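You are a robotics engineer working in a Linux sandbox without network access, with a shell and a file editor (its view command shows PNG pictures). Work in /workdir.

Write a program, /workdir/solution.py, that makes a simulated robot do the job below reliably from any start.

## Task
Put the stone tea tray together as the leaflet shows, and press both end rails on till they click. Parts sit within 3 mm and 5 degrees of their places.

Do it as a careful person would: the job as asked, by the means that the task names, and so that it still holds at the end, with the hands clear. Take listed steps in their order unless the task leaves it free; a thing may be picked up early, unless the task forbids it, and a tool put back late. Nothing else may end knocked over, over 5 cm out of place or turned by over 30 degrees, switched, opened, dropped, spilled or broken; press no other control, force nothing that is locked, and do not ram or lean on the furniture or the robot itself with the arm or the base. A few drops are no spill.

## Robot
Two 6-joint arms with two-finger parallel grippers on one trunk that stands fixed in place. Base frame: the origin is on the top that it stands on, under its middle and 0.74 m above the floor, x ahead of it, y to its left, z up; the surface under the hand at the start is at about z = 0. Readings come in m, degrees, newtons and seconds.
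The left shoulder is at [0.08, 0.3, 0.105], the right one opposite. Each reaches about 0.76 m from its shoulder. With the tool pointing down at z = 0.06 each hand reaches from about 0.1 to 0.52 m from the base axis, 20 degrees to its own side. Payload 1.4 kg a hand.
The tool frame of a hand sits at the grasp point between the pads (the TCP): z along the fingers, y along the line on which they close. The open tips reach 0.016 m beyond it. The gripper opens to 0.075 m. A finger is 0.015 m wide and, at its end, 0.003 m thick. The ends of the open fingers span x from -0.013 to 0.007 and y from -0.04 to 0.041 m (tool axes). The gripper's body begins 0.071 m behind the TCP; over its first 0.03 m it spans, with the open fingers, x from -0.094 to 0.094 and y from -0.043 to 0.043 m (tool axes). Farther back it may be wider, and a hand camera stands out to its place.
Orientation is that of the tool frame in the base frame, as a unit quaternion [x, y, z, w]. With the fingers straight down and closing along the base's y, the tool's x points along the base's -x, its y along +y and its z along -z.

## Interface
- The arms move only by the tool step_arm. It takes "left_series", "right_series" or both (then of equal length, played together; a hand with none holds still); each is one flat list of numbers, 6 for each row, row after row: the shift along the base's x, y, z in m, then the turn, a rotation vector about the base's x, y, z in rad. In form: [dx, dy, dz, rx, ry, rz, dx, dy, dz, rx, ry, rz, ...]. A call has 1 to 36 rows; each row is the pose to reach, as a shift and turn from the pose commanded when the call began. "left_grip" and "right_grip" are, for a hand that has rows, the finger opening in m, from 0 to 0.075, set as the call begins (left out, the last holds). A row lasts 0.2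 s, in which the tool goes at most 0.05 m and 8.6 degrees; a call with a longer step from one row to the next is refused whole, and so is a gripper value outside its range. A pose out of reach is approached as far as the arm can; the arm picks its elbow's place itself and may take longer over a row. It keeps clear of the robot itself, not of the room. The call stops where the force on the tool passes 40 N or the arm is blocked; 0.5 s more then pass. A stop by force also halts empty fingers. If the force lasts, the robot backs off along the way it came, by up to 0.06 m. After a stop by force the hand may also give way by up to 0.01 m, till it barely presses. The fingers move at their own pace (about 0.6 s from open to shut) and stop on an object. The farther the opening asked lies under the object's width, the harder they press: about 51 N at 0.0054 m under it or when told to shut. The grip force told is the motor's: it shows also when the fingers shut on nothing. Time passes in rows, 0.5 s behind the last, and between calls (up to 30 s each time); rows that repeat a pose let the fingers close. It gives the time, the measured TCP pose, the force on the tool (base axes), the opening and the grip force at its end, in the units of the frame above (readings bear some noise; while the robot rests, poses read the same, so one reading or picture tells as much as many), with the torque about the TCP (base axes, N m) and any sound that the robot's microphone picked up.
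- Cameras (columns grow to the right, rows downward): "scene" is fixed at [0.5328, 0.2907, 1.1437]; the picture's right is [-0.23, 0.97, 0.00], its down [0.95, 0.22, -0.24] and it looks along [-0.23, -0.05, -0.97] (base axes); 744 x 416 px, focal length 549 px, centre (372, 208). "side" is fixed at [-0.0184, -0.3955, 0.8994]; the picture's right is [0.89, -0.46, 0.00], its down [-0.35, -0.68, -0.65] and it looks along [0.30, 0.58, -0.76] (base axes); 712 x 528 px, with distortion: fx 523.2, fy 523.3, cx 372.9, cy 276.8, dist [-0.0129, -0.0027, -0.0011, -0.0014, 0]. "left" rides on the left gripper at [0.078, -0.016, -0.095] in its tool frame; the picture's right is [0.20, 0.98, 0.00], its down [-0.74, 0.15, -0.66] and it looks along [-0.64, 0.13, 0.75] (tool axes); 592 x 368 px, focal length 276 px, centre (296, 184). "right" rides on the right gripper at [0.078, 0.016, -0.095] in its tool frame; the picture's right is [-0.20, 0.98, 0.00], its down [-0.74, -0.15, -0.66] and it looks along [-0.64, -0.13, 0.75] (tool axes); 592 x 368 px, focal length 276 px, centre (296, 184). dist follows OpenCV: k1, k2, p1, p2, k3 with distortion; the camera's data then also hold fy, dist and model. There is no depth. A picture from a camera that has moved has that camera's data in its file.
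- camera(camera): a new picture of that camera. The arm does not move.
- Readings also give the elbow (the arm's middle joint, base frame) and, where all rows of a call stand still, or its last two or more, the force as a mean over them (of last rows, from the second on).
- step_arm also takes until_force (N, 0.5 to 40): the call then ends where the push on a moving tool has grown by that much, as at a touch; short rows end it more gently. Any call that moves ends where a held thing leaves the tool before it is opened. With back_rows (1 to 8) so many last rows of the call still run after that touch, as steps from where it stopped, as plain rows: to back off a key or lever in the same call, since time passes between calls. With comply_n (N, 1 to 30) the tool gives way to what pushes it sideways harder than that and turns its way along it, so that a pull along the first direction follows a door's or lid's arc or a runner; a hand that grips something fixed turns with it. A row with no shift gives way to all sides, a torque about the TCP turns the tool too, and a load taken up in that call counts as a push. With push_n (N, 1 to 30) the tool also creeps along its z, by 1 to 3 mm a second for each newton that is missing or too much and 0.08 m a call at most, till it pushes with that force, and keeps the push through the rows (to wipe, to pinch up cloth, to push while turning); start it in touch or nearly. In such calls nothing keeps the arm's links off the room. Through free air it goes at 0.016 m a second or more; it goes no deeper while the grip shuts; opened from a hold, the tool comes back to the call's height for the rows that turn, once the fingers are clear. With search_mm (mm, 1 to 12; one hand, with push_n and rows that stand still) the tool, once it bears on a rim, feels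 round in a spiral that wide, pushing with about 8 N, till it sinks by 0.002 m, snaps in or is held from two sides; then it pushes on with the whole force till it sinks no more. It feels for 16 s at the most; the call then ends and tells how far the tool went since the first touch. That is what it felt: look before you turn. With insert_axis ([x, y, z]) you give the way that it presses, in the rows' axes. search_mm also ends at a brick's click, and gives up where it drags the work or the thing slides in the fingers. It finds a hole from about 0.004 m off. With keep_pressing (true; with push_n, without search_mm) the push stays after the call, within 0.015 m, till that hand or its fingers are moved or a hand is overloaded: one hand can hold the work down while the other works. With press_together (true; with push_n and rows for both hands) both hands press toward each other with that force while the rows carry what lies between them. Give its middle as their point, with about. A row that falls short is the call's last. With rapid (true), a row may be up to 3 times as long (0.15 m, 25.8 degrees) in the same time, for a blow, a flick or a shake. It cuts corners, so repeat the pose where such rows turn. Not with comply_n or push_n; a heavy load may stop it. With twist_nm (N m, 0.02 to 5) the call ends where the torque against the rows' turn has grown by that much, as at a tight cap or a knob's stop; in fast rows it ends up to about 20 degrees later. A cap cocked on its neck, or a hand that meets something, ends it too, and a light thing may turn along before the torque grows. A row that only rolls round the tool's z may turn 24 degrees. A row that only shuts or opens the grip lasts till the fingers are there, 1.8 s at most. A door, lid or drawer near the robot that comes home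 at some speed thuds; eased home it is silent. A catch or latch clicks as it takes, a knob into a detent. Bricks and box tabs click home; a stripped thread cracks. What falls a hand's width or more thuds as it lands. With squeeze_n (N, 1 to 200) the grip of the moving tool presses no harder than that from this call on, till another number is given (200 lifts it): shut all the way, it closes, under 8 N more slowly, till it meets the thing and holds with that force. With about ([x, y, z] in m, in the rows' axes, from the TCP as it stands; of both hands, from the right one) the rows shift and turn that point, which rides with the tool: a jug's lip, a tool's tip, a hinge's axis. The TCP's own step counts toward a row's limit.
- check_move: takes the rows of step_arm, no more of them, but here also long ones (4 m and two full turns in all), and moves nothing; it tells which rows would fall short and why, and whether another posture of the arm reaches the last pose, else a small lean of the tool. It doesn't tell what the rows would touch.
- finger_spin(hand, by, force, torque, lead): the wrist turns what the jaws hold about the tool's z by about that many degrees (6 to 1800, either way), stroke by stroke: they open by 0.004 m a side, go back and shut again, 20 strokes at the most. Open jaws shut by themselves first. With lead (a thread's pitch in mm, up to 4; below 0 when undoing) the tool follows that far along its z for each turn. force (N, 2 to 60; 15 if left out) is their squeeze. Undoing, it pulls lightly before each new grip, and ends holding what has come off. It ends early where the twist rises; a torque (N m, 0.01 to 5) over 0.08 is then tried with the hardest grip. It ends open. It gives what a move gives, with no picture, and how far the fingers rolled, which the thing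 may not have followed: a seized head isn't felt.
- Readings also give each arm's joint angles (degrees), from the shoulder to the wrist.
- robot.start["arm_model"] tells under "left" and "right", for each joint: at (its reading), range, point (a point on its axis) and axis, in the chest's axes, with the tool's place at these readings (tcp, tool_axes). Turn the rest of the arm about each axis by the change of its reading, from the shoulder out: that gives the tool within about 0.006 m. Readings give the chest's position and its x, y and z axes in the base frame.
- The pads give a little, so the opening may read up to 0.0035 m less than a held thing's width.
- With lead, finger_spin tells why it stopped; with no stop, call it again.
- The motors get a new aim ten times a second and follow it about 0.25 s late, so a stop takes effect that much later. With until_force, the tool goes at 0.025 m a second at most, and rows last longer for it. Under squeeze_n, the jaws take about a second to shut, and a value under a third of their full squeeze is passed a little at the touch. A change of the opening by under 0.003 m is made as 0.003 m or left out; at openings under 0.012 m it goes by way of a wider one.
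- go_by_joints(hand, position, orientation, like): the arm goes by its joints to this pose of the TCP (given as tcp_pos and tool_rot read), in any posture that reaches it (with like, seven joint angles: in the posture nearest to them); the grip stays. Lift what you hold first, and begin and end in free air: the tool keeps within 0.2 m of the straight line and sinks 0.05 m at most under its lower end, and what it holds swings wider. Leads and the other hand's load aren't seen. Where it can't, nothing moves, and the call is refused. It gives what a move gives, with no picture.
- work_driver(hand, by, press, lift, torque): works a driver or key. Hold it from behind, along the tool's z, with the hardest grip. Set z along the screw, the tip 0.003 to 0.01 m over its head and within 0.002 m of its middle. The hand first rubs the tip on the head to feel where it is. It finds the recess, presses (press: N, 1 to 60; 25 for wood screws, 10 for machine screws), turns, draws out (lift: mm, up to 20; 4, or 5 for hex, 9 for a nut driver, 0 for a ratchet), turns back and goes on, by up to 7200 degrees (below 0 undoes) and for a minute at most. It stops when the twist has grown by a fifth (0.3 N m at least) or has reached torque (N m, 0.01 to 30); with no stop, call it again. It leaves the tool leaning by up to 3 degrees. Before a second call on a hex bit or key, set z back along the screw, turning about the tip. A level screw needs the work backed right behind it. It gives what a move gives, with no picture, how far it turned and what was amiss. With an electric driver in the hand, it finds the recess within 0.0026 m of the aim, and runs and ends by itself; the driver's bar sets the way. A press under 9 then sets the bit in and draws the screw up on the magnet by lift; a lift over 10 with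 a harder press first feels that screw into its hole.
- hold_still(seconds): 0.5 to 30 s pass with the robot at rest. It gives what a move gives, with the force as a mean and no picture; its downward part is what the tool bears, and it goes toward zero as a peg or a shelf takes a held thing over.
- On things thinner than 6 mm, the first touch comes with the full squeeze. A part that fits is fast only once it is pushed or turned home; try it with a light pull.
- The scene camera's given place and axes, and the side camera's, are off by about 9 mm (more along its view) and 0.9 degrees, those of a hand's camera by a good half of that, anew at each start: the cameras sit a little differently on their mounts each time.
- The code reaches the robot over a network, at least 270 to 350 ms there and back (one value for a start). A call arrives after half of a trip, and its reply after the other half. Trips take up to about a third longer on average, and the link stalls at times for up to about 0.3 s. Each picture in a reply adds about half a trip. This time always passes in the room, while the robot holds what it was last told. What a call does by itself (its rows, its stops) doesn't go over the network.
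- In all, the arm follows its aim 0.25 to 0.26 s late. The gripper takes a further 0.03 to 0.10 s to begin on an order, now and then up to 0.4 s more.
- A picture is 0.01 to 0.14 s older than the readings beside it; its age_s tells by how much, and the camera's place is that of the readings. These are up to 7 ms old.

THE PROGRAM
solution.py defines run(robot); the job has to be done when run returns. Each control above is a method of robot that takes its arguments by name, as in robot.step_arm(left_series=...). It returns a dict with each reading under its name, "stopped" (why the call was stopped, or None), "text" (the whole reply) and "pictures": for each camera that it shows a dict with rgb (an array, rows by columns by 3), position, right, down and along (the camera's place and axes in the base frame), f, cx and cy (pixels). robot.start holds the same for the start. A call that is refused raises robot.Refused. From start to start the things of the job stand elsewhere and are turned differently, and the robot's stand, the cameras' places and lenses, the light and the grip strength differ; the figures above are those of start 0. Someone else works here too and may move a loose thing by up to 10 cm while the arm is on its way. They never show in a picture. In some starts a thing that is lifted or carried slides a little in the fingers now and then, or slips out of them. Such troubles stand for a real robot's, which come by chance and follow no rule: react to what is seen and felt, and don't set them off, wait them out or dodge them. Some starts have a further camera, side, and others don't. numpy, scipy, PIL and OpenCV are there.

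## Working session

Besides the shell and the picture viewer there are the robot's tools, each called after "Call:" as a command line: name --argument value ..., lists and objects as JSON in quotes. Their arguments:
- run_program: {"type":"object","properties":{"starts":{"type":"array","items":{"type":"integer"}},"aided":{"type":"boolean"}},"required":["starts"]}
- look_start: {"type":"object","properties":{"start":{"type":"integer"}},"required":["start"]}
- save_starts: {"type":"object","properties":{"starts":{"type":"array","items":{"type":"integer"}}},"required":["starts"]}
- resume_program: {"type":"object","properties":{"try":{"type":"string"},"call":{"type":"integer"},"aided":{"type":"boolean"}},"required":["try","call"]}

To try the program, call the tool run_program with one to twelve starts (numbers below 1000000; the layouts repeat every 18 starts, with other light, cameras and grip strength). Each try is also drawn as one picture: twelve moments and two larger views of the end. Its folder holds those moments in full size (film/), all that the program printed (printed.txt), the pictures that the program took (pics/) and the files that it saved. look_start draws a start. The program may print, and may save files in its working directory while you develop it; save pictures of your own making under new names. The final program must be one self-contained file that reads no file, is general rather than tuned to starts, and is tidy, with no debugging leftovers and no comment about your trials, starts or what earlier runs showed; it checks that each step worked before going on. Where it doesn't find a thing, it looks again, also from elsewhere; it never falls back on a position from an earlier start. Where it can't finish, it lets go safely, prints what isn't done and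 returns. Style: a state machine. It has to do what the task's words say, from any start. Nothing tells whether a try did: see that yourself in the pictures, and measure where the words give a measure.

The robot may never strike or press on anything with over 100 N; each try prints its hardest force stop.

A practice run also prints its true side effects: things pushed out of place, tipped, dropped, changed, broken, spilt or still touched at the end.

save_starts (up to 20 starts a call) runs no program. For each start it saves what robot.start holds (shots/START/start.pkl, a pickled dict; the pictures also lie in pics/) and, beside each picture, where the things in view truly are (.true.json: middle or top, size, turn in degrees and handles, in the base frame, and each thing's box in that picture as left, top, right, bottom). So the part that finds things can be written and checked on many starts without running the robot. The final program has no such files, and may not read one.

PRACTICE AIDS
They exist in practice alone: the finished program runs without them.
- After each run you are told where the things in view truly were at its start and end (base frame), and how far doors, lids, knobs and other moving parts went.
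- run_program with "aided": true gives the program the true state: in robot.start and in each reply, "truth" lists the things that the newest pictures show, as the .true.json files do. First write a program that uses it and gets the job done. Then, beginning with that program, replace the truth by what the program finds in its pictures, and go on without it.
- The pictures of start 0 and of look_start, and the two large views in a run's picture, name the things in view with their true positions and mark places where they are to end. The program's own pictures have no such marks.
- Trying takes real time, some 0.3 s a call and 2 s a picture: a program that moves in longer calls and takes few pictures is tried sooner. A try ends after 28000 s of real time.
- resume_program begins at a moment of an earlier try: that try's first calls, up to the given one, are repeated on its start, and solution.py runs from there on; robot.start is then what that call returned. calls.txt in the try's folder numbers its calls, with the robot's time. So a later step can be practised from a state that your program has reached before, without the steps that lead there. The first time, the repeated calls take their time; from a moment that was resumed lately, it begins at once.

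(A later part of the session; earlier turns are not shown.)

```bash
cd /workdir; cat src/g_senses.py 2>/dev/null || cat src/g_senses*
```

```text
# ---------------------------------------------------------------- what is known of the table

Place = namedtuple("Place", "kind seat")
Fixed = namedtuple("Fixed", "world")
RIM = np.array(list(itertools.product(range(-50, 51, 25), (-95, 95), [54]))) * MM
FREE = np.inf
STILL = spread()
NUDGED = spread(12, 6, yaw=4)


def same_place(A, B):
    """Whether two poses of a bar are about the same, either way round."""
    return (np.abs((inverse(A) @ B)[1, [0, 3]]) < (0.15, 9 * MM)).all() and apart(A, B) < 0.04


class Senses:
    """What is known of the table, and how pictures add to it."""

    def __init__(self, robot):
        self.robot, self.filter = robot, Filter()
        self.arms = [Arm(robot, self.filter, hand) for hand in SIDE]
        scene = picture_pose(robot.start["pictures"]["scene"])
        self.overhead = Frame(self.filter, scene, spread(7, 7, 12, 0.9, 0.9, 0.9))
        self.tray, self.part = (Frame(self.filter, np.eye(4), STILL) for _ in range(2))
        self.kind = self.leaflet = None
        self.tray_known = False
        self.loose, self.seated, self.refuted, self.bumps, self.greys = [], [], [], [], defaultdict(list)

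    @property
    def holder(self):
        return next((arm for arm in self.arms if self.part.parent is arm.tool), None)

    def tray_things(self):
        things = [(self.tray.world @ seat, kind) for kind, seat in self.seated]
        return [(self.tray.world, TRAY), *things] if self.tray_known else []

    def loose_things(self):
        things = [(thing.pose, thing.kind) for thing in self.loose]
        return things + ([(self.leaflet.pose @ turn("y", LEAFLET_LEAN), LEAFLET)] if self.leaflet else [])

    def part_things(self):
        return [(self.part.world, self.kind)] if self.kind else []

    def hand_things(self):
        return [(self.holder.tool.world, HAND)] if self.holder else []

    def unseen_things(self):
        """The blocks that rails may hide, and whatever has stopped the fingers."""
        blocks = [(level(thing.pose), BLOCK) for thing in self.loose if thing.kind is RAIL]
        return blocks + [(T, BUMP) for T in self.bumps]

    def planner(self, with_part=False):
        things = self.loose_things() + self.tray_things() + self.unseen_things()
        return Planner(things + (self.part_things() + self.hand_things()) * with_part)

    def over_tray(self, T):
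        return (np.abs((inverse(self.tray.world) @ T)[:2, 3]) < TRAY.shape.high[:2]).all()

    def missing(self, kind):
        """How many parts of a kind are neither seated nor being worked on."""
        taken = [place.kind.name for place in self.seated] + [self.kind and self.kind.name]
        return len(kind.seats) - taken.count(kind.name)

    def adopt(self, frame, sighting):
        """Sets a frame to a sighting, tied to the camera that made it."""
        rest = spread(z=2, roll=3, pitch=0.7) if sighting.kind is RAIL else spread(z=0.5, roll=0.15, pitch=0.15)
        if sighting.camera is None:
            frame.reset(sighting.pose, rest + spread(4, 4, yaw=2))
            return
        frame.reset(sighting.pose, rest + spread(150, 150, yaw=20))
        x, y, z = (inverse(frame.world) @ sighting.camera.world)[:3, 3]
        rows = np.array([[1, 0, -x / z, 0, 0, 0], [0, 1, -y / z, 0, 0, 0], [0, 0, 0, 0, 0, 1]])
        self.filter.update(rows / [[5 * MM], [3.5 * MM], [1.5 * DEG]] @ frame.against(sighting.camera), np.zeros(3))

    def has_room(self, frame, T, shape):
        """Whether a thing can be at a pose: not sunk in the table, and not in the place of a seated part."""
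        taken = any(same_place(T, seat) and abs(T[2, 3] - seat[2, 3]) < 6 * MM for seat, _ in self.tray_things()[1:])
        return apply(T, shape.corners)[:, 2].min() > -6 * MM and not (taken and frame is self.part)

    def match(self, view, frame, shape, doubts, blockers, on_table, good):
        """Matches a shape in a view. Each doubt is a way in which the thing may have moved; it is
        tried while the match is not good, and the more freedom it gives, the more it has to explain."""
        J, predicted = frame.against(view.camera), inverse(view.camera.world) @ frame.world
        best = believed = None
        for doubt in doubts:
            if merit(best) < good:
                cov = J @ self.filter.cov @ J.T + covariance(doubt)
                match = Matcher(view, shape, predicted, cov, blockers, on_table).run()
                needed = max(0.45, merit(best)) + 0.03 * np.linalg.matrix_rank(covariance(doubt))
                convincing = merit(match) > needed and self.has_room(frame, view.camera.world @ match.pose, shape)
                if convincing or match and doubt is doubts[0]:
                    best, believed = match, doubt
        return best, believed

    def measure(self, view, frame, shape, doubts, blockers, on_table=True, enough=0.55, good=0.9, news=True):
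        """Takes a match in, if it is good enough and a part's ends are where it says. A view that is no
        news counts only if it shows a move."""
        match, believed = self.match(view, frame, shape, doubts, blockers, on_table, good)
        if merit(match) < enough or frame is self.part and match.ends is not None and match.ends < 0.25:
            return None
        if news or believed is not doubts[0]:
            frame.loosen(believed)
            self.filter.update(match.rows @ frame.against(view.camera), match.residual)
        return match

    def look(self, arm):
        """A picture from the hand; open fingers in it tell how the camera sits on the gripper."""
        view = arm.look()
        if arm.gap > 0.07:
            J = adjoint(inverse(arm.tool.world)) @ (arm.tool.jacobian() - arm.camera.jacobian())
            match = Matcher(view, finger_shape(arm.gap), inverse(arm.camera.local), J @ self.filter.cov @ J.T).run()
            if match and match.quality > 0.45 and self.filter.surprise(match.rows @ J / 2, match.residual / 2) < 16:
                self.filter.update(match.rows @ J / 2, match.residual / 2)
        return arm.hide_fingers(view)

    def hide_leaflet(self, view):
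        """Masks the leaflet, whose drawings look like the parts."""
        if self.leaflet:
            face = list(itertools.product([0], np.linspace(-0.21, 0.21, 9), np.linspace(0.01, 0.33, 7)))
            view.hide(apply(inverse(view.camera.world) @ self.leaflet.pose @ turn("y", LEAFLET_LEAN), face), 2)
        return view

    def look_from_above(self):
        view = View(self.robot.camera(camera="scene")["pictures"]["scene"], self.overhead)
        for arm in self.arms:
            arm.hide_from(view)
        return view

    def see_tray(self, view, doubts=(STILL, spread(4, 4, yaw=1.5), spread(35, 35, yaw=8))):
        blockers = self.tray_things()[1:] + self.part_things() + self.loose_things()[len(self.loose):]
        match = self.measure(view, self.tray, TRAY.shape, doubts, blockers, enough=0.5, good=0.85)
        if match:
            self.greys[view.camera] += list(view.colours_at(apply(self.tray.world, RIM)))
        return match

    def see_part(self, view, doubts, **limits):
        on_table = self.part.parent is None and not self.over_tray(self.part.world)
        return self.measure(view, self.part, self.kind.shape, doubts, self.tray_things(), on_table, **limits)

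    def see_close(self, view):
        """Looks at a part that the fingers hide some of; it takes a clear match to believe in a move."""
        return (self.see_part(view, (STILL, spread(8, 3, yaw=2)), enough=0.66, good=0.8)
                or self.see_part(view, [STILL], enough=0.38))

    def see_held(self, view, news):
        """Looks whether the part has slid or swivelled between the fingers."""
        pads = adjoint(pose(apply(inverse(self.part.local), (0, 0, 13 * MM))))
        slides = (STILL, pads * spread(1, 0, 1, 0, 0.5), pads * spread(3, 0, 3, 0, 3), pads * spread(8, 0, 4, 0, 10))
        return self.see_part(view, slides, enough=0.45, good=0.75, news=news)

    def falls_short(self, views):
        """Whether the top of a slat breaks off before one of its ends; it takes views till both are seen whole."""
        stretch, whole = np.arange(60, 115, 2) * MM, {}
        for view in views:
            for side in SIGNS:
                top = apply(self.part.world, [(side * x, 0, self.kind.shape.high[2]) for x in stretch])
                colours = np.log(view.colours_at(top) + 8)
                if len(colours) == len(top) and not whole.get(side):
                    whole[side] = np.linalg.norm(colours[3:] - colours[:-3], axis=1).max() < 0.9
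            if sum(whole.values()) == len(SIGNS):
                break
        return not all(whole.values())

    def see_neighbours(self, view, T, distance):
        """Puts right where the loose things near a pose lie."""
        for number, thing in enumerate(self.loose):
            if apart(thing.pose, T) < distance:
                predicted, cov = inverse(view.camera.world) @ thing.pose, covariance(spread(5, 3, 1, 0.5, 0.5, 1.5))
                match = Matcher(view, thing.kind.shape, predicted, cov, self.tray_things()).run()
                if merit(match) > 0.75 and match.ends:
                    self.loose[number] = Sighting(thing.kind, view.camera.world @ match.pose, thing.score)

    def keep(self, view, T):
        """Readies a view of the place round a pose for a later study, by fixing its camera where it is now."""
        self.see_tray(view)
        self.see_neighbours(view, T, 0.3)
        view.grey = np.median(self.greys[view.camera] or [view.grey], axis=0)
        view.camera = Fixed(view.camera.world)
        return view

    def is_refuted(self, T):
        return any(same_place(T, other) for other in self.refuted)

    def find_tray(self, view):
        for sighting in Overview(view).find([TRAY], 0.3, {TRAY: 1}):
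            before = self.tray.world
            self.adopt(self.tray, sighting)
            if self.tray.world[:3, 0] @ before[:3, 0] < 0:
                self.tray.move(turn("z", 180))
            self.tray_known = self.see_tray(view, [STILL]) is not None

    def find_loose(self, overview):
        """The things in an overview that are not known yet."""
        for T, kind in self.tray_things()[:1] + self.loose_things()[:len(self.loose)]:
            overview.claim(T, kind.shape.low, kind.shape.high, 3 * MM)
        wanted = {BLOCK: 2, **{kind: self.missing(kind) for kind in LEAFLET_STEPS}}
        counts = {kind: count and count + len(self.refuted) - sum(thing.kind is kind for thing in self.loose)
                  for kind, count in wanted.items()}
        groups = (([PAN], 0.5), ([BEARER, PALE_SLAT], 0.45), ([RAIL, DARK_SLAT], 0.35), ([BLOCK], 0.7))
        return [thing for kinds, limit in groups
                for thing in overview.find([kind for kind in kinds if counts[kind] > 0], limit, counts)]

    def beside_tray(self, thing):
        points = apply(thing.pose, skin(thing.kind.shape))
        return Planner([(self.tray.world, TRAY)]).distance(points, len(FIXTURES)).min() < 0.025

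    def recall(self, thing):
        """Keeps the last sighting of a thing that now shows faintly or not at all, unless it is seen elsewhere."""
        alike = [other for other in self.loose if other.kind is thing.kind]
        faint = [other for other in alike if other.score < 0.7 * thing.score and apart(other.pose, thing.pose) < 0.08]
        clear = [other for other in alike if other not in faint]
        if len(clear) < self.missing(thing.kind) and not any(same_place(other.pose, thing.pose) for other in clear):
            self.loose = [other for other in self.loose if other not in faint] + [thing]

    def survey(self):
        """Finds the tray and all that lies about in a picture of the scene camera."""
        view = self.look_from_above()
        if not (self.tray_known and self.see_tray(view)):
            self.tray_known = False
            self.find_tray(view)
        overview, earlier, self.loose = Overview(view), self.loose, []
        self.leaflet = overview.find_leaflet() or self.leaflet
        self.loose = self.find_loose(overview)
        for thing in earlier:
            if self.tray_known and self.beside_tray(thing):
                self.recall(thing)
```

```bash
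cd /workdir; cat src/h_job.py | sed -n 1,340p
```

```text
# ---------------------------------------------------------------- the job

DRAWN_IN = np.array([0, -15.7, 96.3, 84.4, 0, 0])
PARKED = (np.array([140, 25, 57, 82, 0, 0]), np.array([100, -15.7, 96.3, 84.4, 0, 0]))
PAN_BIAS = 1 * MM  # how much nearer than it is a held pan looks to the camera of that hand
PATCH = Shape([[(-140, -70, 0), (140, 70, 50)]], [], BLUE)
PATCHES = [shift(x, y) @ turn("z", 90) for y in (0.45, 0.15, -0.15, -0.45) for x in (0.22, 0.42)]


def ends_of(shape):
    return np.array([(shape.low[0], 0, 0), (shape.high[0], 0, 0)])


class Hands(Senses):
    """The moves and checks that the states of the job share."""

    def __init__(self, robot):
        super().__init__(robot)
        self.todo = [Place(kind, seat) for kind in LEAFLET_STEPS for seat in kind.seats]
        self.plan, self.relayed, self.eyes, self.awkward = None, False, [], []

    @property
    def fitter(self):
        return min(self.arms, key=lambda arm: apart(self.tray.world, arm.base))

    @property
    def seat(self):
        return self.tray.world @ self.todo[0].seat

    @property
    def headroom(self):
        """How far above the seat a grasp still has to be in easy reach."""
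        return self.kind.fit.entry + 0.01

    def other(self, arm):
        return next(other for other in self.arms if other is not arm)

    def set_plan(self, plan, relayed):
        """A plan that leads to the seat follows the tray."""
        self.plan = plan if relayed else plan._replace(target=inverse(self.tray.world) @ plan.target)
        self.relayed = relayed

    def go(self, arm, goal, gap=None):
        if goal is None:
            raise Setback(f"the {arm.hand} arm can't reach there")
        load = [apply(self.part.local, skin(self.kind.shape))] if self.holder is arm else []
        corners = self.planner(with_part=not load).route(arm, goal, arm.gap if gap is None else gap, load)
        arm.travel(corners, **({} if gap is None else arm.opening(gap)))

    @staticmethod
    def joints_for(arm, T):
        goal = arm.tool.readings_for(T)
        if joint_room(goal) < -1.5:
            raise Setback(f"the {arm.hand} arm can't reach there")
        return goal

    def glide(self, arm, T, **options):
        arm.glide(self.joints_for(arm, T), **options)

    @staticmethod
    def rise(arm, height):
        arm.glide(lifted(arm, arm.tool.world[2, 3] + height))

    def park(self, arm, where=PARKED[0]):
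        """Swings an arm out of the way; a held part stays over the table, turned clear of the upper arm."""
        folded, last_swing = DRAWN_IN, 100
        if arm is self.holder:
            folded, last_swing = DRAWN_IN + (0, 0, 0, 0, 0, np.copysign(90, arm.tool.q[5])), 60
            where = folded + (last_swing, 0, 0, 0, 0, 0)
        goal = where * (SIDE[arm.hand], 1, 1, 1, 1, 1)
        if np.abs(arm.tool.q - goal).max() > 3:
            swings = [folded + (swing, 0, 0, 0, 0, 0) for swing in (arm.tool.q[0], last_swing * SIDE[arm.hand])]
            arm.travel([lifted(arm, CRUISE), *swings, goal])

    def make_way_for(self, arm):
        self.park(self.other(arm))

    def view_of(self, shape, T, arms=None):
        """Brings the nearest free hand to where its camera shows a shape well, from a side that it has
        not looked from lately and with the wrist not turned far; None if there is no such place."""
        options, free = [], arms or [arm for arm in self.arms if arm is not self.holder]
        for arm in sorted(free, key=lambda arm: apart(T, arm.base) - 0.1 * (arm is self.fitter)):
            if len(options) < 15:
                near = raised(arm, level(T) @ DOWN, 0.06, 0.4)
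                near = arm.tool.q if near is None or apart(arm.tool.world, T) < 0.12 else near * (1, 1, 1, 1, 1, 0)
                for worth, q, eye in self.planner(with_part=True).viewpoints(arm, shape, T, 0.025):
                    novelty = min([0.15] + [np.linalg.norm(eye - used) for used in self.eyes])
                    options.append((worth * novelty / (1 + np.abs(q - near).max() / 150), arm, q, eye))
        if not options:
            return None
        _, arm, goal, eye = max(options, key=lambda option: option[0])
        self.eyes.append(eye)
        self.make_way_for(arm)
        self.go(arm, goal, Arm.WIDE_OPEN)
        return self.look(arm)

    def close_views(self, arm):
        """Up to three views of the part at hand on the tray, each taken when it is asked for."""
        for _ in range(3):
            view = self.view_of(self.kind.shape, self.part.world, [arm])
            if view and self.see_tray(view):
                yield view

    def study(self, kind, shape, T, radius, view=None, enough=2.2):
        """Looks for a part from three sides of a shape at a pose, and takes it for the part at hand."""
        views = []
        for _ in range(3):
            view = view or self.view_of(shape, T)
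            views, view = views + ([self.keep(view, T)] if view else []), None
        known = self.tray_things() + [(thing.pose, thing.kind) for thing in self.loose if thing.camera is None]
        worth, posture, found = Study(views, kind, known).recognise(T, radius) if views else (0, None, None)
        if worth < enough:
            return False
        self.kind, self.loose = posture, [thing for thing in self.loose if not same_place(thing.pose, found)]
        self.part.reset(found, spread(2, 2, 1.5, 2, 0.7, 0.7))
        return True

    def straddle(self, arm, kind, frame, pick, see, wider=0):
        """Sets the open fingers round a thing, looking and correcting on the way; above it they are opened
        `wider` if there is room, to show its far end."""
        above, gap = shift(z=kind.shape.high[2] - kind.grip.depth + 0.012), kind.grip.width + MARGIN
        wider *= self.planner().distance(apply(frame() @ above @ pick, hand_points(gap + wider))).min() > 4 * MM
        self.go(arm, arm.tool.readings_for(frame() @ above @ pick), gap + wider)
        for lift, tolerance in ((above, 3 * MM), (np.eye(4), 2.5 * MM)):
            if wider and lift is not above:
                arm.grip(gap)
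            for attempt in range(4):
                if attempt or lift is not above:
                    self.glide(arm, frame() @ lift @ pick)
                if not see(self.look(arm)):
                    raise Setback(f"the {kind.name} is not under the hand")
                miss = np.linalg.norm((frame() @ lift @ pick - arm.tool.world)[:3, 3])
                if miss < tolerance:
                    break
            if miss > 2 * tolerance:
                if lift is not above and kind not in (PAN, WALL):
                    self.bumps += [frame() @ pick @ shift(y=side * (arm.gap / 2 + 2 * MM)) for side in SIGNS]
                raise Setback(f"the hand stays {miss / MM:.0f} mm from its place at the {kind.name}")

    @staticmethod
    def gripping(arm, kind):
        return abs(arm.gap - kind.grip.width + 1 * MM) < 2.5 * MM

    def check_grip(self, arm, kind):
        if not self.gripping(arm, kind):
            raise Setback(f"the fingers read {arm.gap / MM:.0f} mm, so they don't hold the {kind.name}")

    def clamp(self, hold, rise):
        """Takes in that shut fingers centre the part and set it straight; it may rise a little as they do."""
        self.part.loosen(spread(0.6, 10, rise, 20, 0.3, 10))
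        for _ in range(2):
            self.part.pin(inverse(hold), spread(FREE, 0.4, FREE, 0.7, FREE, 0.3))

    def let_go(self, arm, parent):
        arm.relax()
        self.part.attach(parent)
        arm.grip(self.kind.grip.width + 8 * MM)
        self.rise(arm, 0.03)

    def over_target(self, height):
        """The pose of the part at a height above the place that it is bound for."""
        return (np.eye(4) if self.relayed else self.tray.world) @ shift(z=height) @ self.plan.target

    def holding(self, height):
        return self.over_target(height) @ inverse(self.part.local)

    def height_left(self):
        """How far the held part still is above its place, at the fingers."""
        return self.plan.arm.tool.world[2, 3] - self.holding(0)[2, 3]

    def off_target(self, height):
        """How far the ends of the part lie from where they would be at a height above its place."""
        ends = ends_of(self.kind.shape)
        return apply(self.part.world, ends) - apply(self.over_target(height), ends)

    def near_seat(self, beside, above):
        if self.relayed:
            return False
        miss = self.off_target(0)
        return np.abs(miss[:, :2]).max() < beside and miss[:, 2].max() < above

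    def hover(self, height, tolerance):
        """Looks and corrects till the held part is at a height straight above its seat."""
        arm = self.plan.arm
        for attempt in range(4):
            self.check_grip(arm, self.kind)
            view = self.look(arm)
            self.see_held(view, not attempt)
            if not self.see_tray(view) and not attempt and not self.see_tray(self.look_from_above()):
                return False
            miss = np.abs(self.off_target(height)).max(0)
            if np.hypot(*miss[:2]) < tolerance and miss[2] < 3 * MM:
                break
            self.glide(arm, self.holding(height))
        return True

    def feel_in(self, before, stroke, scale):
        """Makes one stroke, with its waves scaled; tells whether the part followed."""
        arm, lead = self.plan.arm, np.copysign(1, self.plan.hold[0, 3])
        end, goals = lead * (self.kind.shape.high[0] - 7 * MM), []
        widths, periods = np.transpose([stroke.along, stroke.across, stroke.about])
        for row, (low, high, outward) in enumerate(np.linspace(before.goal, stroke.goal, stroke.rows + 1) * MM):
            along, across, about = scale * widths * np.sin(2 * np.pi * row / periods)
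            T = shift(end + lead * outward, 0, low) @ exp(spread(along, across, yaw=about))
            T = T @ turn("y", (high - low) / (2 * end) / DEG) @ shift(-end)
            T = self.over_target(0) @ T @ inverse(self.part.local)
            goals.append(self.joints_for(arm, T))
        arm.trace(np.vstack([steps(arm.base, arm.tool.q, goals[0], 4 * MM), *goals[1:]]))
        return arm.tool.world[2, 3] - T[2, 3] < 4.5 * MM


class Assembly(Hands):
    """The state machine. Each state is a method that does one step, checks it and returns the
    next state; a `Setback`, a refused call or a failed computation in any of them leads to `recover`."""
    MOST_SETBACKS, MOST_STEPS, MOST_PULLS = 12, 150, 4

    def __init__(self, robot):
        super().__init__(robot)
        self.troubles = (Setback, robot.Refused, ValueError)
        self.calibrated, self.lost, self.pulled = [], None, np.zeros(3)
        self.setbacks = self.steps = self.tries = self.pulls = 0

    def run(self):
        state = self.take_stock
        while state:
            try:
                state = state()
            except self.troubles as trouble:
                state = self.retry(self.recover, trouble)
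            self.steps += 1
            if state and (self.setbacks >= self.MOST_SETBACKS or self.steps >= self.MOST_STEPS):
                state = self.give_up()

    def retry(self, state, reason):
        print(f"Setback: {reason}.")
        self.setbacks += 1
        return state

    # ---- finding things

    def take_stock(self):
        """Clears the scene camera's view and finds the tray and all that lies about."""
        for arm in sorted(self.arms, key=lambda arm: SIDE[arm.hand] * arm.tool.q[0]):
            self.park(arm, PARKED[self.setbacks % 4 == 3])
        self.survey()
        if not self.tray_known:
            return self.search
        if self.holder:
            return self.carry
        return self.inspect if self.kind else self.choose

    def calibrate(self):
        """Learns an arm's errors from views of the tray."""
        arm = next(arm for arm in (self.fitter, *self.arms) if arm not in self.calibrated)
        towards, used, seen = (self.tray.world - arm.base)[:2, 3], [], 0
        bearing = turn("z", np.arctan2(towards[1], towards[0]) / DEG)
        goal = solve_joints(arm.base, arm.base @ bearing @ shift(0.22, 0, 0.06) @ DOWN)
        self.make_way_for(arm)
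        while seen < 7 and len(used) < seen + 3:
            self.go(arm, goal, Arm.WIDE_OPEN)
            used.append(goal)
            seen += self.see_tray(self.look(arm), [STILL]) is not None
            views = self.planner().viewpoints(arm, TRAY.shape, self.tray.world, 0.035 if seen else 0.06)
            novelty = [worth * np.linalg.norm((np.array(used) - q) * (1, 1, 1, 2, 2, 0.5), axis=1).min()
                       for worth, q, _ in views]
            goal = views[np.argmax(novelty)][1] if views else goal + (8, 0, 0, 0, 0, 0)
        if seen < 5 and (arm is self.fitter or self.setbacks < 2):
            raise Setback(f"the {arm.hand} hand's camera doesn't find the tray")
        self.calibrated.append(arm)
        return self.choose

    def choose(self):
        """Chooses the nearest part for the leaflet's next step, once none is lost."""
        if not self.todo:
            return self.finish
        if len(self.calibrated) < len(self.arms):
            return self.calibrate
        if self.lost is not None:
            return self.trace_lost
        things = self.candidates()
        if not things:
            return self.search
        thing = min(things, key=lambda thing: apart(thing.pose, self.fitter.base) - 0.5 * min(thing.score, 0.6)
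                    + self.is_awkward(thing))
        self.loose.remove(thing)
        return self.turn_to(thing)

    def candidates(self):
        return [thing for thing in self.loose if thing.kind is self.todo[0].kind and not self.is_refuted(thing.pose)]

    def is_awkward(self, thing):
        return any(same_place(thing.pose, T) for T in self.awkward)

    def turn_to(self, thing):
        self.adopt(self.part, thing)
        self.kind = thing.kind
        return self.examine

    def trace_lost(self):
        """Looks round the place where a part was lost, lest it stay lying on the tray."""
        kind = self.todo[0].kind
        one_short = len(self.candidates()) < self.missing(kind)
        if self.study(kind, PATCH, level(self.lost), 0.2, enough=2.2 if one_short else 3.2):
            return self.take_up
        if one_short and self.setbacks % 3:
            raise Setback(f"the lost {kind.name} is not found")
        self.lost = None
        return self.choose

    def search(self):
        """Looks all over the table with the hands for what the scene camera doesn't show."""
        kind = self.todo[0].kind if self.tray_known else TRAY
        for patch in PATCHES:
            view = self.view_of(PATCH, patch)
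            view = view and self.hide_leaflet(view)
            if view and kind is TRAY:
                self.find_tray(view)
                if self.tray_known:
                    return self.carry if self.holder else self.choose
            elif view:
                for thing in self.find_loose(Overview(view)):
                    if thing.kind is kind and not self.is_refuted(thing.pose):
                        return self.turn_to(Sighting(kind, thing.pose))
        self.refuted, self.lost = [], self.tray.world if self.tray_known else None
        raise Setback(f"the {kind.name} is not in sight")

    def examine(self):
        """Looks at the part from close by: where exactly it lies, and on which side."""
        kind, seen_at = self.kind, self.part.world
        view = self.view_of(kind.shape, seen_at)
        if view and not self.over_tray(seen_at):
            if self.see_part(view, (STILL, NUDGED), enough=0.85 if len(POSTURES[kind]) > 1 else 0.78, good=0.85):
                self.see_neighbours(view, self.part.world, 0.06)
                return self.plan_move
        if self.study(kind, kind.shape, seen_at, 0.12, view):
            return self.take_up
        self.refuted.append(seen_at)
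        raise Setback(f"no {kind.name} is found where one was seen")
```

```bash
cd /workdir; cat src/e_arm.py; cat runs/052_start258/printed.txt; head -60 runs/052_start258/calls.txt | cut -c1-200; ls runs/052_start258/pics | head -80 | tr '\n' ' '
```

```text
# ---------------------------------------------------------------- moving an arm

class Arm:
    """Moves one arm along paths of joint angles, and takes its hand camera's pictures."""
    FRICTION = np.array([0.22, 0.6, 0.4, 0.2, 0.38, 0.2])
    SAG = np.array([0, 0.12, 0, 0, 0, 0])
    WIDE_OPEN = 0.075

    def __init__(self, robot, estimate, hand):
        self.robot, self.hand, self.base = robot, hand, arm_base(hand)
        self.reply = robot.start
        self.tool = Tool(estimate, hand, self.joints())
        self.camera = Frame(estimate, camera_mount(hand), spread(3, 3, 6, 0.35, 0.35, 0.35), self.tool)
        self.aim, self.aim_known, self.clicked = self.tool.q, False, False

    @property
    def gap(self):
        return self.reply[self.hand + "_finger_gap"]

    def joints(self):
        """The joint readings, with their rounding evened out by the reading of the TCP."""
        side, read = SIDE[self.hand], self.reply[self.hand + "_joint angles"]
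        q = np.array([-side * read[0], read[1], read[3], read[4], side * (read[5] - 90), side * read[6]], float)
        frames = links(self.base, q)
        J = np.cross(frames[range(6), :3, JOINT_AXES], frames[6, :3, 3] - frames[:6, :3, 3]).T * DEG
        miss = self.reply[self.hand + "_tcp_pos"] - frames[6, :3, 3]
        return q + np.linalg.solve(J.T @ J + np.eye(6) / 600 ** 2, J.T @ miss)

    def note(self, reply, path):
        """Takes in a reply, and works out from the commanded path where the backlash lies."""
        q, slack = self.tool.q, self.tool.slack
        self.reply = reply
        self.clicked |= any(sound in str(reply.get("heard")) for sound in ("click", "snap"))
        for aim in path:
            dragged = np.clip(q, aim + self.SAG - self.FRICTION, aim + self.SAG + self.FRICTION)
            q, slack = dragged, np.clip(slack + (dragged - q) / 0.14, -1, 1)
        reached = self.joints()
        self.tool.moved_to(reached, slack if np.abs(path[-1] - path[0]).max() > 3 else None)
        self.aim = path[-1]
        if reply["stopped"] or any("out of reach" in key for key in reply):
            self.aim, self.aim_known = reached, False

    def series(self, path):
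        """The rows that lead through a path, counted from the commanded pose, also past half a turn."""
        start, rows = links(self.base, self.aim)[6], [np.zeros(6)]
        for T in (links(self.base, q)[6] for q in path):
            short = log(T @ inverse(start))[3:]
            ways = short, short * (1 - 2 * np.pi / max(np.linalg.norm(short), 1e-9))
            rows.append([*(T - start)[:3, 3], *min(ways, key=lambda way: np.linalg.norm(way - rows[-1][3:]))])
        return {self.hand + "_series": np.ravel(rows[1:]).tolist()}

    def clears_itself(self, q):
        """Asks the robot whether the arm has room for a pose near its shoulder, and a little more."""
        if np.linalg.norm((links(self.base, q)[6] - self.base)[:2, 3]) > 0.21:
            return True
        path = np.linspace(self.aim, q + (0, -1, 1, 0, 0, 0), 9)[1:]
        return "body" not in self.robot.check_move(**self.series(path))["text"]

    def play(self, path, **options):
        """Commands one row for each set of joint angles; gives the reason of a stop, if any."""
        path = [q for a, b in zip([self.aim, *path], path) for q in steps(self.base, a, b, 0.044)]
        for first in range(0, len(path), 36):
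            part = path[first:first + 36]
            reply = self.robot.step_arm(**self.series(part), **options)
            self.note(reply, [self.aim, *part])
            if reply["stopped"]:
                return reply["stopped"]
        return None

    def follow(self, path, **options):
        stopped = self.play(path, **options)
        if stopped:
            raise Setback(f"the {self.hand} arm was stopped: {stopped}")

    def drag(self, start, goal):
        """The extra command that overcomes the friction of the joints that have to move."""
        return np.sign(goal - start) * self.FRICTION * (np.abs(goal - start) > 0.08)

    def landing(self, goal, drag):
        return [goal - self.SAG + share * drag for share in (1, 1, 0.5, 0)]

    def glide(self, goal, step=6 * MM, **options):
        """A short, exact move."""
        start = self.tool.q
        drag = self.drag(start, goal)
        goal = np.where(drag == 0, start, goal - self.tool.errors[2] * (np.sign(drag) - self.tool.slack))
        self.follow([*(steps(self.base, start, goal, step) - self.SAG + drag), *self.landing(goal, drag)], **options)

    def trace(self, goals):
        """Follows a fine path that turns often, making up for friction and backlash at each turn."""
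        ways = np.diff([self.tool.q, *goals], axis=0).clip(-0.05, 0.05) / 0.05
        path = goals - self.SAG + ways * self.FRICTION - self.tool.errors[2] * (ways - self.tool.slack)
        self.follow([*path, goals[-1] - self.SAG])

    def insist(self, goal):
        """A slow move against a resistance: the command leads by as much as the joints lag."""
        lead = np.zeros(6)
        for aim in [*steps(self.base, self.tool.q, goal, 8 * MM), *[goal] * 8]:
            command = (aim + lead).clip(JOINT_MIN, JOINT_MAX)
            self.follow([*steps(self.base, self.aim, command, 8 * MM), command])
            lead += 0.7 * (aim - self.tool.q)
            if stride(self.base, self.tool.q, goal, 6 * MM) < 1:
                return

    def press(self, forces):
        """Presses straight down, harder and harder, till a click is heard."""
        start, lead = self.tool.q, bracing(self.tool.frames)
        for force in forces:
            command = (start + force * lead + self.drag(start, start + lead)).clip(JOINT_MIN, JOINT_MAX)
            if self.clicked or self.play([*steps(self.base, self.aim, command, 6 * MM), command]):
                return

    def travel(self, corners, **options):
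        """A long move through free air, by way of the given joint angles."""
        fine = densify([self.aim + self.SAG, *corners], 2.0)
        way = np.cumsum([0] + [stride(self.base, a, b, 0.03) + 1e-6 for a, b in zip(fine, fine[1:])])
        count = int(way[-1]) + 4
        speed = np.minimum(np.minimum(np.arange(count) + 1, count - np.arange(count)), 3)
        marks = np.cumsum(speed) / speed.sum() * way[-1]
        path = np.column_stack([np.interp(marks, way, column) for column in fine.T]) - self.SAG
        self.follow([*path, *self.landing(fine[-1], self.drag(fine[max(-4, -len(fine))], fine[-1]))], **options)
        if not self.aim_known:
            self.fix_aim()

    def fix_aim(self):
        """Sets the commanded pose outright, since rows only count from it."""
        T = links(self.base, self.aim)[6]
        try:
            reply = self.robot.go_by_joints(hand=self.hand, position=T[:3, 3].tolist(),
                                            orientation=Rotation.from_matrix(T[:3, :3]).as_quat().tolist())
        except self.robot.Refused:
            return
        self.aim_known = True
        self.note(reply, [self.aim])

    def relax(self):
        """Takes away what the arm presses with."""
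        self.follow([*steps(self.base, self.aim, self.tool.q - self.SAG, 0.012)])

    def opening(self, gap):
        return {self.hand + "_grip": float(min(gap, self.WIDE_OPEN))}

    def grip(self, gap):
        self.play([self.aim], **self.opening(gap))

    def look(self):
        return View(self.robot.camera(camera=self.hand)["pictures"][self.hand], self.camera)

    def hide_fingers(self, view):
        to_camera = inverse(self.camera.local)
        view.hide(apply(to_camera, PALM * MM), 3)
        for solid, side in itertools.product(FINGER_SOLIDS, SIGNS):
            view.hide(apply(to_camera, (solid * MM + (0, self.gap / 2, 0)) * (1, side, 1)), 3)
        return view

    def hide_from(self, view):
        """Masks this arm in the picture of a fixed camera."""
        to_camera, cube = inverse(view.camera.world), np.array(list(itertools.product(SIGNS, repeat=3)))
        joints = [self.base[:3, 3] * (1, 1, 0), *self.tool.frames[1:5, :3, 3]]
        for a, b, radius in zip(joints, joints[1:], (0.03, 0.035, 0.045, 0.04)):
            view.hide(apply(to_camera, np.vstack([a + radius * cube, b + radius * cube])), 2)
        for box in (((-0.09, 0.015), (-0.065, 0.065), (-0.17, 0.016)), ((0, 0.11), (-0.035, 0.035), (-0.13, -0.08))):
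            view.hide(apply(to_camera @ self.tool.world, list(itertools.product(*box))), 2)


def stride(base, start, goal, step):
    """How many rows of this length a move between two sets of joint angles takes."""
    change = log(inverse(links(base, start)[6]) @ links(base, goal)[6])
    return max(np.linalg.norm(change[:3]), np.linalg.norm(change[3:]) * 0.31, np.abs(goal - start).max() * 0.004) / step


def steps(base, start, goal, step):
    return np.linspace(start, goal, 2 + int(stride(base, start, goal, step)))[1:]


def densify(corners, step):
    path = [corners[0]]
    for a, b in zip(corners, corners[1:]):
        path += list(np.linspace(a, b, 2 + int(np.abs(b - a).max() / step))[1:])
Setback: the hand stays 14 mm from its place at the drip pan.
Setback: the hand stays 14 mm from its place at the drip pan.
Setback: the hand stays 15 mm from its place at the drip pan.
Setback: the hand stays 13 mm from its place at the drip pan.
Setback: the hand stays 15 mm from its place at the drip pan.
Setback: the hand stays 13 mm from its place at the drip pan.
Setback: the hand stays 13 mm from its place at the drip pan.
Setback: the drip pan is not under the hand.
Setback: the hand stays 13 mm from its place at the drip pan.
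Setback: the hand stays 13 mm from its place at the drip pan.
Setback: the hand stays 14 mm from its place at the drip pan.
Setback: the hand stays 13 mm from its place at the drip pan.
Not done: drip pan, bearer, bearer, pale slat, pale slat, pale slat, pale slat, pale slat, dark slat, dark slat, end rail, end rail
1 8.0 s step_arm
2 9.8 s step_arm
3 10.8 s go_by_joints
4 18.7 s step_arm
5 19.8 s go_by_joints
6 20.1 s camera
7 31.4 s step_arm
8 32.7 s step_arm
9 33.0 s camera
10 39.8 s step_arm
11 40.2 s camera
12 48.5 s step_arm
13 52.6 s step_arm
14 52.9 s camera
15 61.4 s step_arm
16 63.0 s step_arm
17 63.4 s camera
18 69.5 s step_arm
19 69.9 s camera
20 75.3 s step_arm
21 75.6 s camera
22 81.6 s step_arm
23 81.9 s camera
24 86.3 s step_arm
25 86.6 s camera
26 92.7 s step_arm
27 93.1 s camera
28 101.5 s step_arm
29 106.1 s step_arm
30 114.2 s step_arm
31 116.8 s step_arm
32 117.2 s camera
33 121.3 s step_arm
34 121.7 s camera
35 126.8 s step_arm
36 127.1 s camera
37 131.1 s step_arm
38 131.4 s camera
39 134.2 s step_arm
40 134.6 s camera
41 138.7 s step_arm
42 139.1 s camera
43 143.2 s step_arm
44 143.6 s camera
45 151.9 s step_arm
46 155.2 s step_arm
47 163.3 s step_arm
48 166.3 s step_arm
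49 166.7 s camera
50 173.0 s step_arm
51 173.4 s camera
52 176.0 s step_arm
53 176.4 s camera
54 179.2 s step_arm
55 179.5 s camera
56 180.9 s step_arm
57 182.4 s step_arm
58 183.8 s step_arm
59 185.3 s step_arm
60 186.9 s step_arm
000_left.json 000_left.png 000_right.json 000_right.png 000_scene.json 000_scene.png 000_side.json 000_side.png 008_scene.json 008_scene.png 012_right.json 012_right.png 015_right.json 015_right.png 019_right.json 019_right.png 023_right.json 023_right.png 026_right.json 026_right.png 029_right.json 029_right.png 032_right.json 032_right.png 034_right.json 034_right.png 038_right.json 038_right.png 045_left.json 045_left.png 048_left.json 048_left.png 050_left.json 050_left.png 053_left.json 053_left.png 055_left.json 055_left.png 058_left.json 058_left.png 060_left.json 060_left.png 067_right.json 067_right.png 070_right.json 070_right.png 072_right.json 072_right.png 074_right.json 074_right.png 098_scene.json 098_scene.png 102_right.json 102_right.png 104_right.json 104_right.png 106_right.json 106_right.png 108_right.json 108_right.png 112_right.json 112_right.png 114_right.json 114_right.png 116_right.json 116_right.png 118_right.json 118_right.png 124_scene.json 124_scene.png 127_right.json 127_right.png 130_right.json 130_right.png 132_right.json 132_right.png 134_right.json 134_right.png 137_right.json 137_right.png 
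```

```bash
cd /workdir; ls -t dev | head -40; cat dev/build.sh; cat src/c_vision.py; grep -n "def finger_shape" -A25 src/b_shapes.py; grep -n "def camera_mount" -A14 src/a_geom.py
```

```text
core.py
t14.py
t12.py
t13.py
t11.py
t10.py
dbg.py
replay.py
build.sh
stuck.py
ev
stall
st.py
t9.py
res.py
sb
ins.py
zoom.py
held.py
tp.py
show
t6.py
t7.py
truth.py
t5.py
x2.py
t4.py
t3.py
t2.py
t1.py
geo1.py
x1.py
xcal.py
cal14.py
getx.py
an1.py
fit5.py
fit4.py
vis0.py
fit3.py
#!/bin/bash
cd /workdir; cat src/*.py | sed 's/^\(        \)return Match(rows, vectors.T/\1self.detail = (chosen, pixels, normals, found, miss, agrees, J); return Match(rows, vectors.T/' > dev/core.py
if [ "$1" = final ]; then cat src/*.py > solution.py; elif [ -n "$1" ]; then cat dev/core.py "$@" > solution.py; fi


# ---------------------------------------------------------------- matching edges in a picture

Match = namedtuple("Match", "rows residual quality ends count pose")
EDGE_LEVEL = 8.0


def merit(match):
    if match is None:
        return 0.0
    return match.quality if match.ends is None else 0.75 * match.quality + 0.25 * match.ends


def picture_pose(picture):
    axes = np.column_stack([picture[name] for name in ("right", "down", "along")])
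    return pose(picture["position"], Rotation.from_matrix(axes).as_matrix())


class View:
    """One picture, the frame of the camera that took it, and masks of what the robot hides in it
    and of the edges that are already explained; `grey` is the colour that the camera gives stone."""

    def __init__(self, picture, camera):
        self.camera, self.focal, self.grey = camera, picture["f"], np.array([65, 60, 51])
        self.centre = np.array([picture["cx"], picture["cy"]]) - 0.5
        self.image = cv2.GaussianBlur(picture["rgb"].astype(np.float32), (0, 0), 0.6)
        self.hidden, self.explained = np.zeros((2, *self.image.shape[:2]), np.uint8)

    def project(self, points):
        return self.focal * points[..., :2] / np.maximum(points[..., 2:], 1e-3) + self.centre

    @staticmethod
    def unmarked(mask, pixels):
        index = np.clip(pixels, 0, np.array(mask.shape[::-1]) - 1).round().astype(int)
        return mask[index[..., 1], index[..., 0]] == 0

    def shows(self, pixels, border=3):
        inside = ((pixels > border) & (pixels < np.array(self.hidden.shape[::-1]) - 1 - border)).all(-1)
        return inside & self.unmarked(self.hidden, pixels)

    def paint(self, mask, points, margin, value=1):
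        """Fills the convex outline of points that are given in the camera's frame."""
        points = points[points[:, 2] > 0.01]
        if len(points):
            hull = cv2.convexHull(self.project(points).clip(-5000, 5000).round().astype(np.int32))
            cv2.fillConvexPoly(mask, hull, value)
            cv2.polylines(mask, [hull], True, value, 2 * margin + 1)

    def hide(self, points, margin):
        self.paint(self.hidden, points, margin)

    def explain(self, T, shape, blockers):
        """Marks the edges of a known thing, so that they aren't taken for those of another."""
        T = inverse(self.camera.world) @ T
        chosen = Matcher(self, shape, T, 0, blockers).visible(T)
        ends = [self.project(apply(T, shape.points + s * 4.5 * MM * shape.directions)[chosen]) for s in SIGNS]
        cv2.polylines(self.explained, list(np.stack(ends, 1).round().astype(np.int32)), False, 1, 2)

    def sample(self, pixels):
        return cv2.remap(self.image, pixels.astype(np.float32), None, cv2.INTER_LINEAR,
                         borderMode=cv2.BORDER_REPLICATE)

    def colours_at(self, points):
        """The colours at those points of the base frame that are in sight."""
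        pixels = self.project(apply(inverse(self.camera.world), points))
        return self.sample(pixels[None])[0][self.shows(pixels)]

    def likeness(self, wood):
        """How much each pixel looks like pale or dark wood, from -1 to 1; the table is redder than both."""
        red, green, blue = (cv2.GaussianBlur(self.image, (0, 0), 1) * self.grey[1] / self.grey).transpose(2, 0, 1)
        tint, hue = (red - blue) / (red + blue + 6), (green - blue) / np.maximum(red - blue, 1)
        low, high = {"dark": (0.26, 0.48), "pale": (0.5, 0.85)}[wood]
        likeness = (np.min([tint - 0.13, hue - low, high - hue], axis=0) / 0.05).clip(-1, 1)
        return cv2.morphologyEx(likeness.astype(np.float32), cv2.MORPH_OPEN, np.ones((3, 3)))


def blocked(eye, points, boxes, grow):
    """Which lines of sight from the eye to the points pass through one of the boxes."""
    rays = (points - eye)[:, None]
    rays = np.where(np.abs(rays) < 1e-9, 1e-9, rays)
    a, b = (boxes[:, 0] - grow - eye) / rays, (boxes[:, 1] + grow - eye) / rays
    enter, leave = np.minimum(a, b).max(-1), np.maximum(a, b).min(-1)
    return ((enter < leave) & (enter < 1) & (leave > 0)).any(1)


class Matcher:
    """Finds the pose of a shape in the camera's frame, near a predicted pose of known covariance.
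    The blockers are things that may hide it, each as its pose in the base frame and its kind."""

    def __init__(self, view, shape, predicted, cov, blockers=(), on_table=True):
        self.view, self.shape, self.predicted, self.on_table = view, shape, predicted, on_table
        self.cov = cov + np.diag(spread(0.05, 0.05, 0.05, 0.01, 0.01, 0.01) ** 2)
        self.stiffness = np.linalg.inv(self.cov)
        self.clear = np.ones(len(shape.points), bool)
        for T, kind in blockers:
            camera = inverse(T) @ view.camera.world
            self.clear &= ~blocked(camera[:3, 3], apply(camera @ predicted, shape.points), kind.shape.boxes, 0.8 * MM)

    def visible(self, T):
        points = apply(T, self.shape.points)
        shown = self.clear & (points[:, 2] > 0.03) & self.view.shows(self.view.project(points))
        shown[shown] = ~blocked(inverse(T)[:3, 3], self.shape.points[shown], self.shape.boxes, -0.15 * MM)
        return np.flatnonzero(shown)

    def geometry(self, T, chosen):
        """Pixels of the samples, their edges' normals, and how a change of pose moves them across."""
        own = self.shape.points[chosen]
        points = apply(T, own)
        pixels = self.view.project(points)
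        tangents = self.view.project(apply(T, own + 1e-4 * self.shape.directions[chosen])) - pixels
        normals = tangents[:, ::-1] * (-1, 1) / (np.linalg.norm(tangents, axis=1, keepdims=True) + 1e-12)
        depth = points[:, 2:]
        pull = np.hstack([normals, -(normals * points[:, :2]).sum(1, keepdims=True) / depth])
        pull = self.view.focal / depth * pull @ T[:3, :3]
        return pixels, normals, np.hstack([pull, np.cross(own, pull)])

    def strengths(self, T, chosen, pixels, normals, J, reach):
        """Edge strength across each sample, in steps of half a pixel."""
        shape = self.shape
        offsets = np.arange(-reach - 1, reach + 1.01, 0.5)
        grid = pixels[:, None] + offsets[:, None] * normals[:, None]
        tangents = (normals[:, ::-1] * (1, -1))[:, None]
        colours = sum(self.view.sample(grid + k * tangents) for k in (-1.5, 0, 1.5)) / 3
        change = colours[:, 3:-1] - colours[:, 1:-3]
        strength = np.linalg.norm(change, axis=-1) / (colours[:, 2:-2].mean(-1) / 150 + 0.04) ** 0.6
        inward, contrast = shape.inward[chosen], shape.contrast[chosen]
        crease = shape.on_top[chosen] & (((inverse(T)[:3, 3] - shape.points[chosen]) * inward).sum(1) < 0)
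        expected = np.where(crease, 1, contrast if self.on_table else np.maximum(contrast, 0))
        expected = expected * np.sign((J[:, :3] * inward).sum(1))
        signed = np.where(crease[:, None], change.sum(-1), change @ shape.colour) * expected[:, None]
        strength *= np.where(signed < 0, 0.15, 1) * self.view.unmarked(self.view.explained, grid[:, 2:-2])
        return offsets[2:-2], strength, self.view.shows(grid[:, 2:-2], 1)

    def search(self, T, scale, random):
        """Coarse-to-fine random search among the poses that the covariance allows."""
        chosen = self.visible(T)
        if len(chosen) < 8:
            return T
        chosen = chosen[::1 + len(chosen) // 250]
        pixels, normals, J = self.geometry(T, chosen)
        root = np.linalg.cholesky(self.cov) * scale
        reach = int(np.clip(3 * np.percentile(np.linalg.norm(J @ root, axis=1), 95), 4, 60))
        offsets, strength, shown = self.strengths(T, chosen, pixels, normals, J, reach)
        score = shown * strength ** 2 / (strength ** 2 + 4 * EDGE_LEVEL ** 2)
        score = np.pad(score - 0.7 * gaussian_filter1d(score, 16, axis=1), ((0, 0), (1, 1)))
        score *= (6 / np.bincount(self.shape.edge[chosen])[self.shape.edge[chosen]].clip(3, 20))[:, None] ** 0.5
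        so_far = log(inverse(self.predicted) @ T)
        steps = np.vstack([np.zeros(6), random.normal(size=(2500, 6)) @ root.T * 1.2])
        blur = reach / 10
        for _ in range(6):
            blurred = gaussian_filter1d(score, max(1, 2 * blur), axis=1) * max(1, blur) ** 0.7
            index = ((steps @ J.T + reach) * 2 + 1.5).astype(int).clip(0, len(offsets) + 1)
            total = blurred[np.arange(len(J)), index].sum(1)
            total -= 0.4 * (((steps + so_far) @ self.stiffness) * (steps + so_far)).sum(1)
            best = steps[np.argsort(-total)[:25]]
            near = np.linalg.cholesky(np.linalg.inv(2 * self.stiffness + 5 * J.T @ J / len(J) / max(blur, 0.5) ** 2))
            steps = np.vstack([best, np.repeat(best, 32, 0) + random.normal(size=(800, 6)) @ near.T])
            blur *= 0.6
        return T @ exp(best[0])

    def refine(self, T):
        """Pulls each sample to its nearest edge; gives what the picture alone says of the pose."""
        for tolerance in (2.5, 1.7, 1.2, 1.0, 0.8):
            chosen = self.visible(T)
            if len(chosen) < 8:
                return None
            pixels, normals, J = self.geometry(T, chosen)
            offsets, strength, shown = self.strengths(T, chosen, pixels, normals, J, 6)
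            before, middle, after = strength[:, :-2], strength[:, 1:-1], strength[:, 2:]
            sure = (middle > before) & (middle >= after) & shown[:, :-2] & shown[:, 2:]
            sure = sure * middle ** 2 / (middle ** 2 + EDGE_LEVEL ** 2)
            peak = np.arange(len(J)), (sure / (1 + (offsets[1:-1] / tolerance / 1.5) ** 2)).argmax(1)
            bulge = np.minimum((before - 2 * middle + after)[peak], -1e-6)
            found = offsets[1:-1][peak[1]] + 0.25 * np.clip((before - after)[peak] / bulge, -1, 1)
            edge = self.shape.edge[chosen]
            vague = self.shape.vague * self.view.focal / apply(T, self.shape.points[chosen])[:, 2]
            so_far, step = log(inverse(self.predicted) @ T), np.zeros(6)
            for _ in range(3):
                miss = found - J @ step
                support = sure[peak] / (1 + miss ** 2 / (tolerance ** 2 + 2 * vague ** 2)) ** 2
                weight = support / (0.3 + (0.035 + vague ** 2) * np.bincount(edge, support)[edge])
                information, pull = (J.T * weight) @ J, (J.T * weight) @ found
                step = np.linalg.solve(information + self.stiffness, pull - self.stiffness @ so_far)
            T = T @ exp(step)
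        values, vectors = np.linalg.eigh(information)
        values = np.sqrt(values.clip(1e-3))
        rows = values[:, None] * vectors.T
        agrees = sure[peak] * (np.abs(miss) < np.hypot(1.25, 2 * vague))
        across = np.abs(self.shape.directions[chosen, 1]) > 0.9
        ends = agrees[across].mean() if across.sum() > 2 else None
        return Match(rows, vectors.T @ pull / values + rows @ so_far, agrees.mean(), ends, len(chosen), T)

    def run(self):
        T, random = self.predicted, np.random.default_rng(0)
        chosen = self.visible(T)
        if len(chosen) < 8:
            return None
        J = self.geometry(T, chosen)[2]
        doubt = np.sqrt(((J @ self.cov) * J).sum(1).max())
        for scale in (1, 0.6, 0.3)[:np.searchsorted((1.2, 3, 10), doubt)]:
            T = self.search(T, scale, random)
        return self.refine(T)
113:def finger_shape(gap):
114-    edges = []
115-    for s in SIGNS:
116-        outer, inner = ((line + (0, gap / 2 / MM, 0)) * (1, s, 1) for line in (FINGER_OUTER, FINGER_INNER))
117-        edges += [Edge(a, b, (0, -s, 0), False, -1) for a, b in zip(outer, outer[1:])]
118-        if gap > 0.05:
119-            edges += [Edge(a, b, (0, s, 0), False, -1) for a, b in zip(inner, inner[1:])]
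120-    return Shape([[(0, 0, 0), (0, 0, 0)]], edges, RED, 0)
121-
122-
123-@dataclass
124-class Grip:
125-    """How a part is taken: how far from its middle, how far above its underside, and its width there.
126-    The spare offsets do for carrying it, but not for putting it in."""
127-    offsets: tuple
128-    depth: float
129-    width: float
130-    spare: tuple = ()
131-
132-
133-@dataclass
134-class Stroke:
135-    """A stage of putting a part in. In so many rows it comes to `goal`: the heights of its leading
136-    and its trailing end above the seat, and its shift towards the leading end. Meanwhile it feels
137-    for its opening in waves along it, across it and about the leading end, given as (width, rows)."""
138-    rows: int
166:def camera_mount(hand):
167-    along = np.array([-0.6429, 0.1331 * SIDE[hand], 0.7543])
168-    along /= np.linalg.norm(along)
169-    right = np.array([along[1], -along[0], 0]) / np.hypot(along[0], along[1])
170-    return pose((0.078, -0.016 * SIDE[hand], -0.0945), np.column_stack([right, np.cross(along, right), along]))
171-
172-
173-# ---------------------------------------------------------------- the filter
174-
175-class Filter:
176-    """Joint covariance of all that is estimated; each member keeps its own mean."""
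177-
178-    def __init__(self):
179-        self.cov = np.zeros((0, 0))
180-        self.members = []
```

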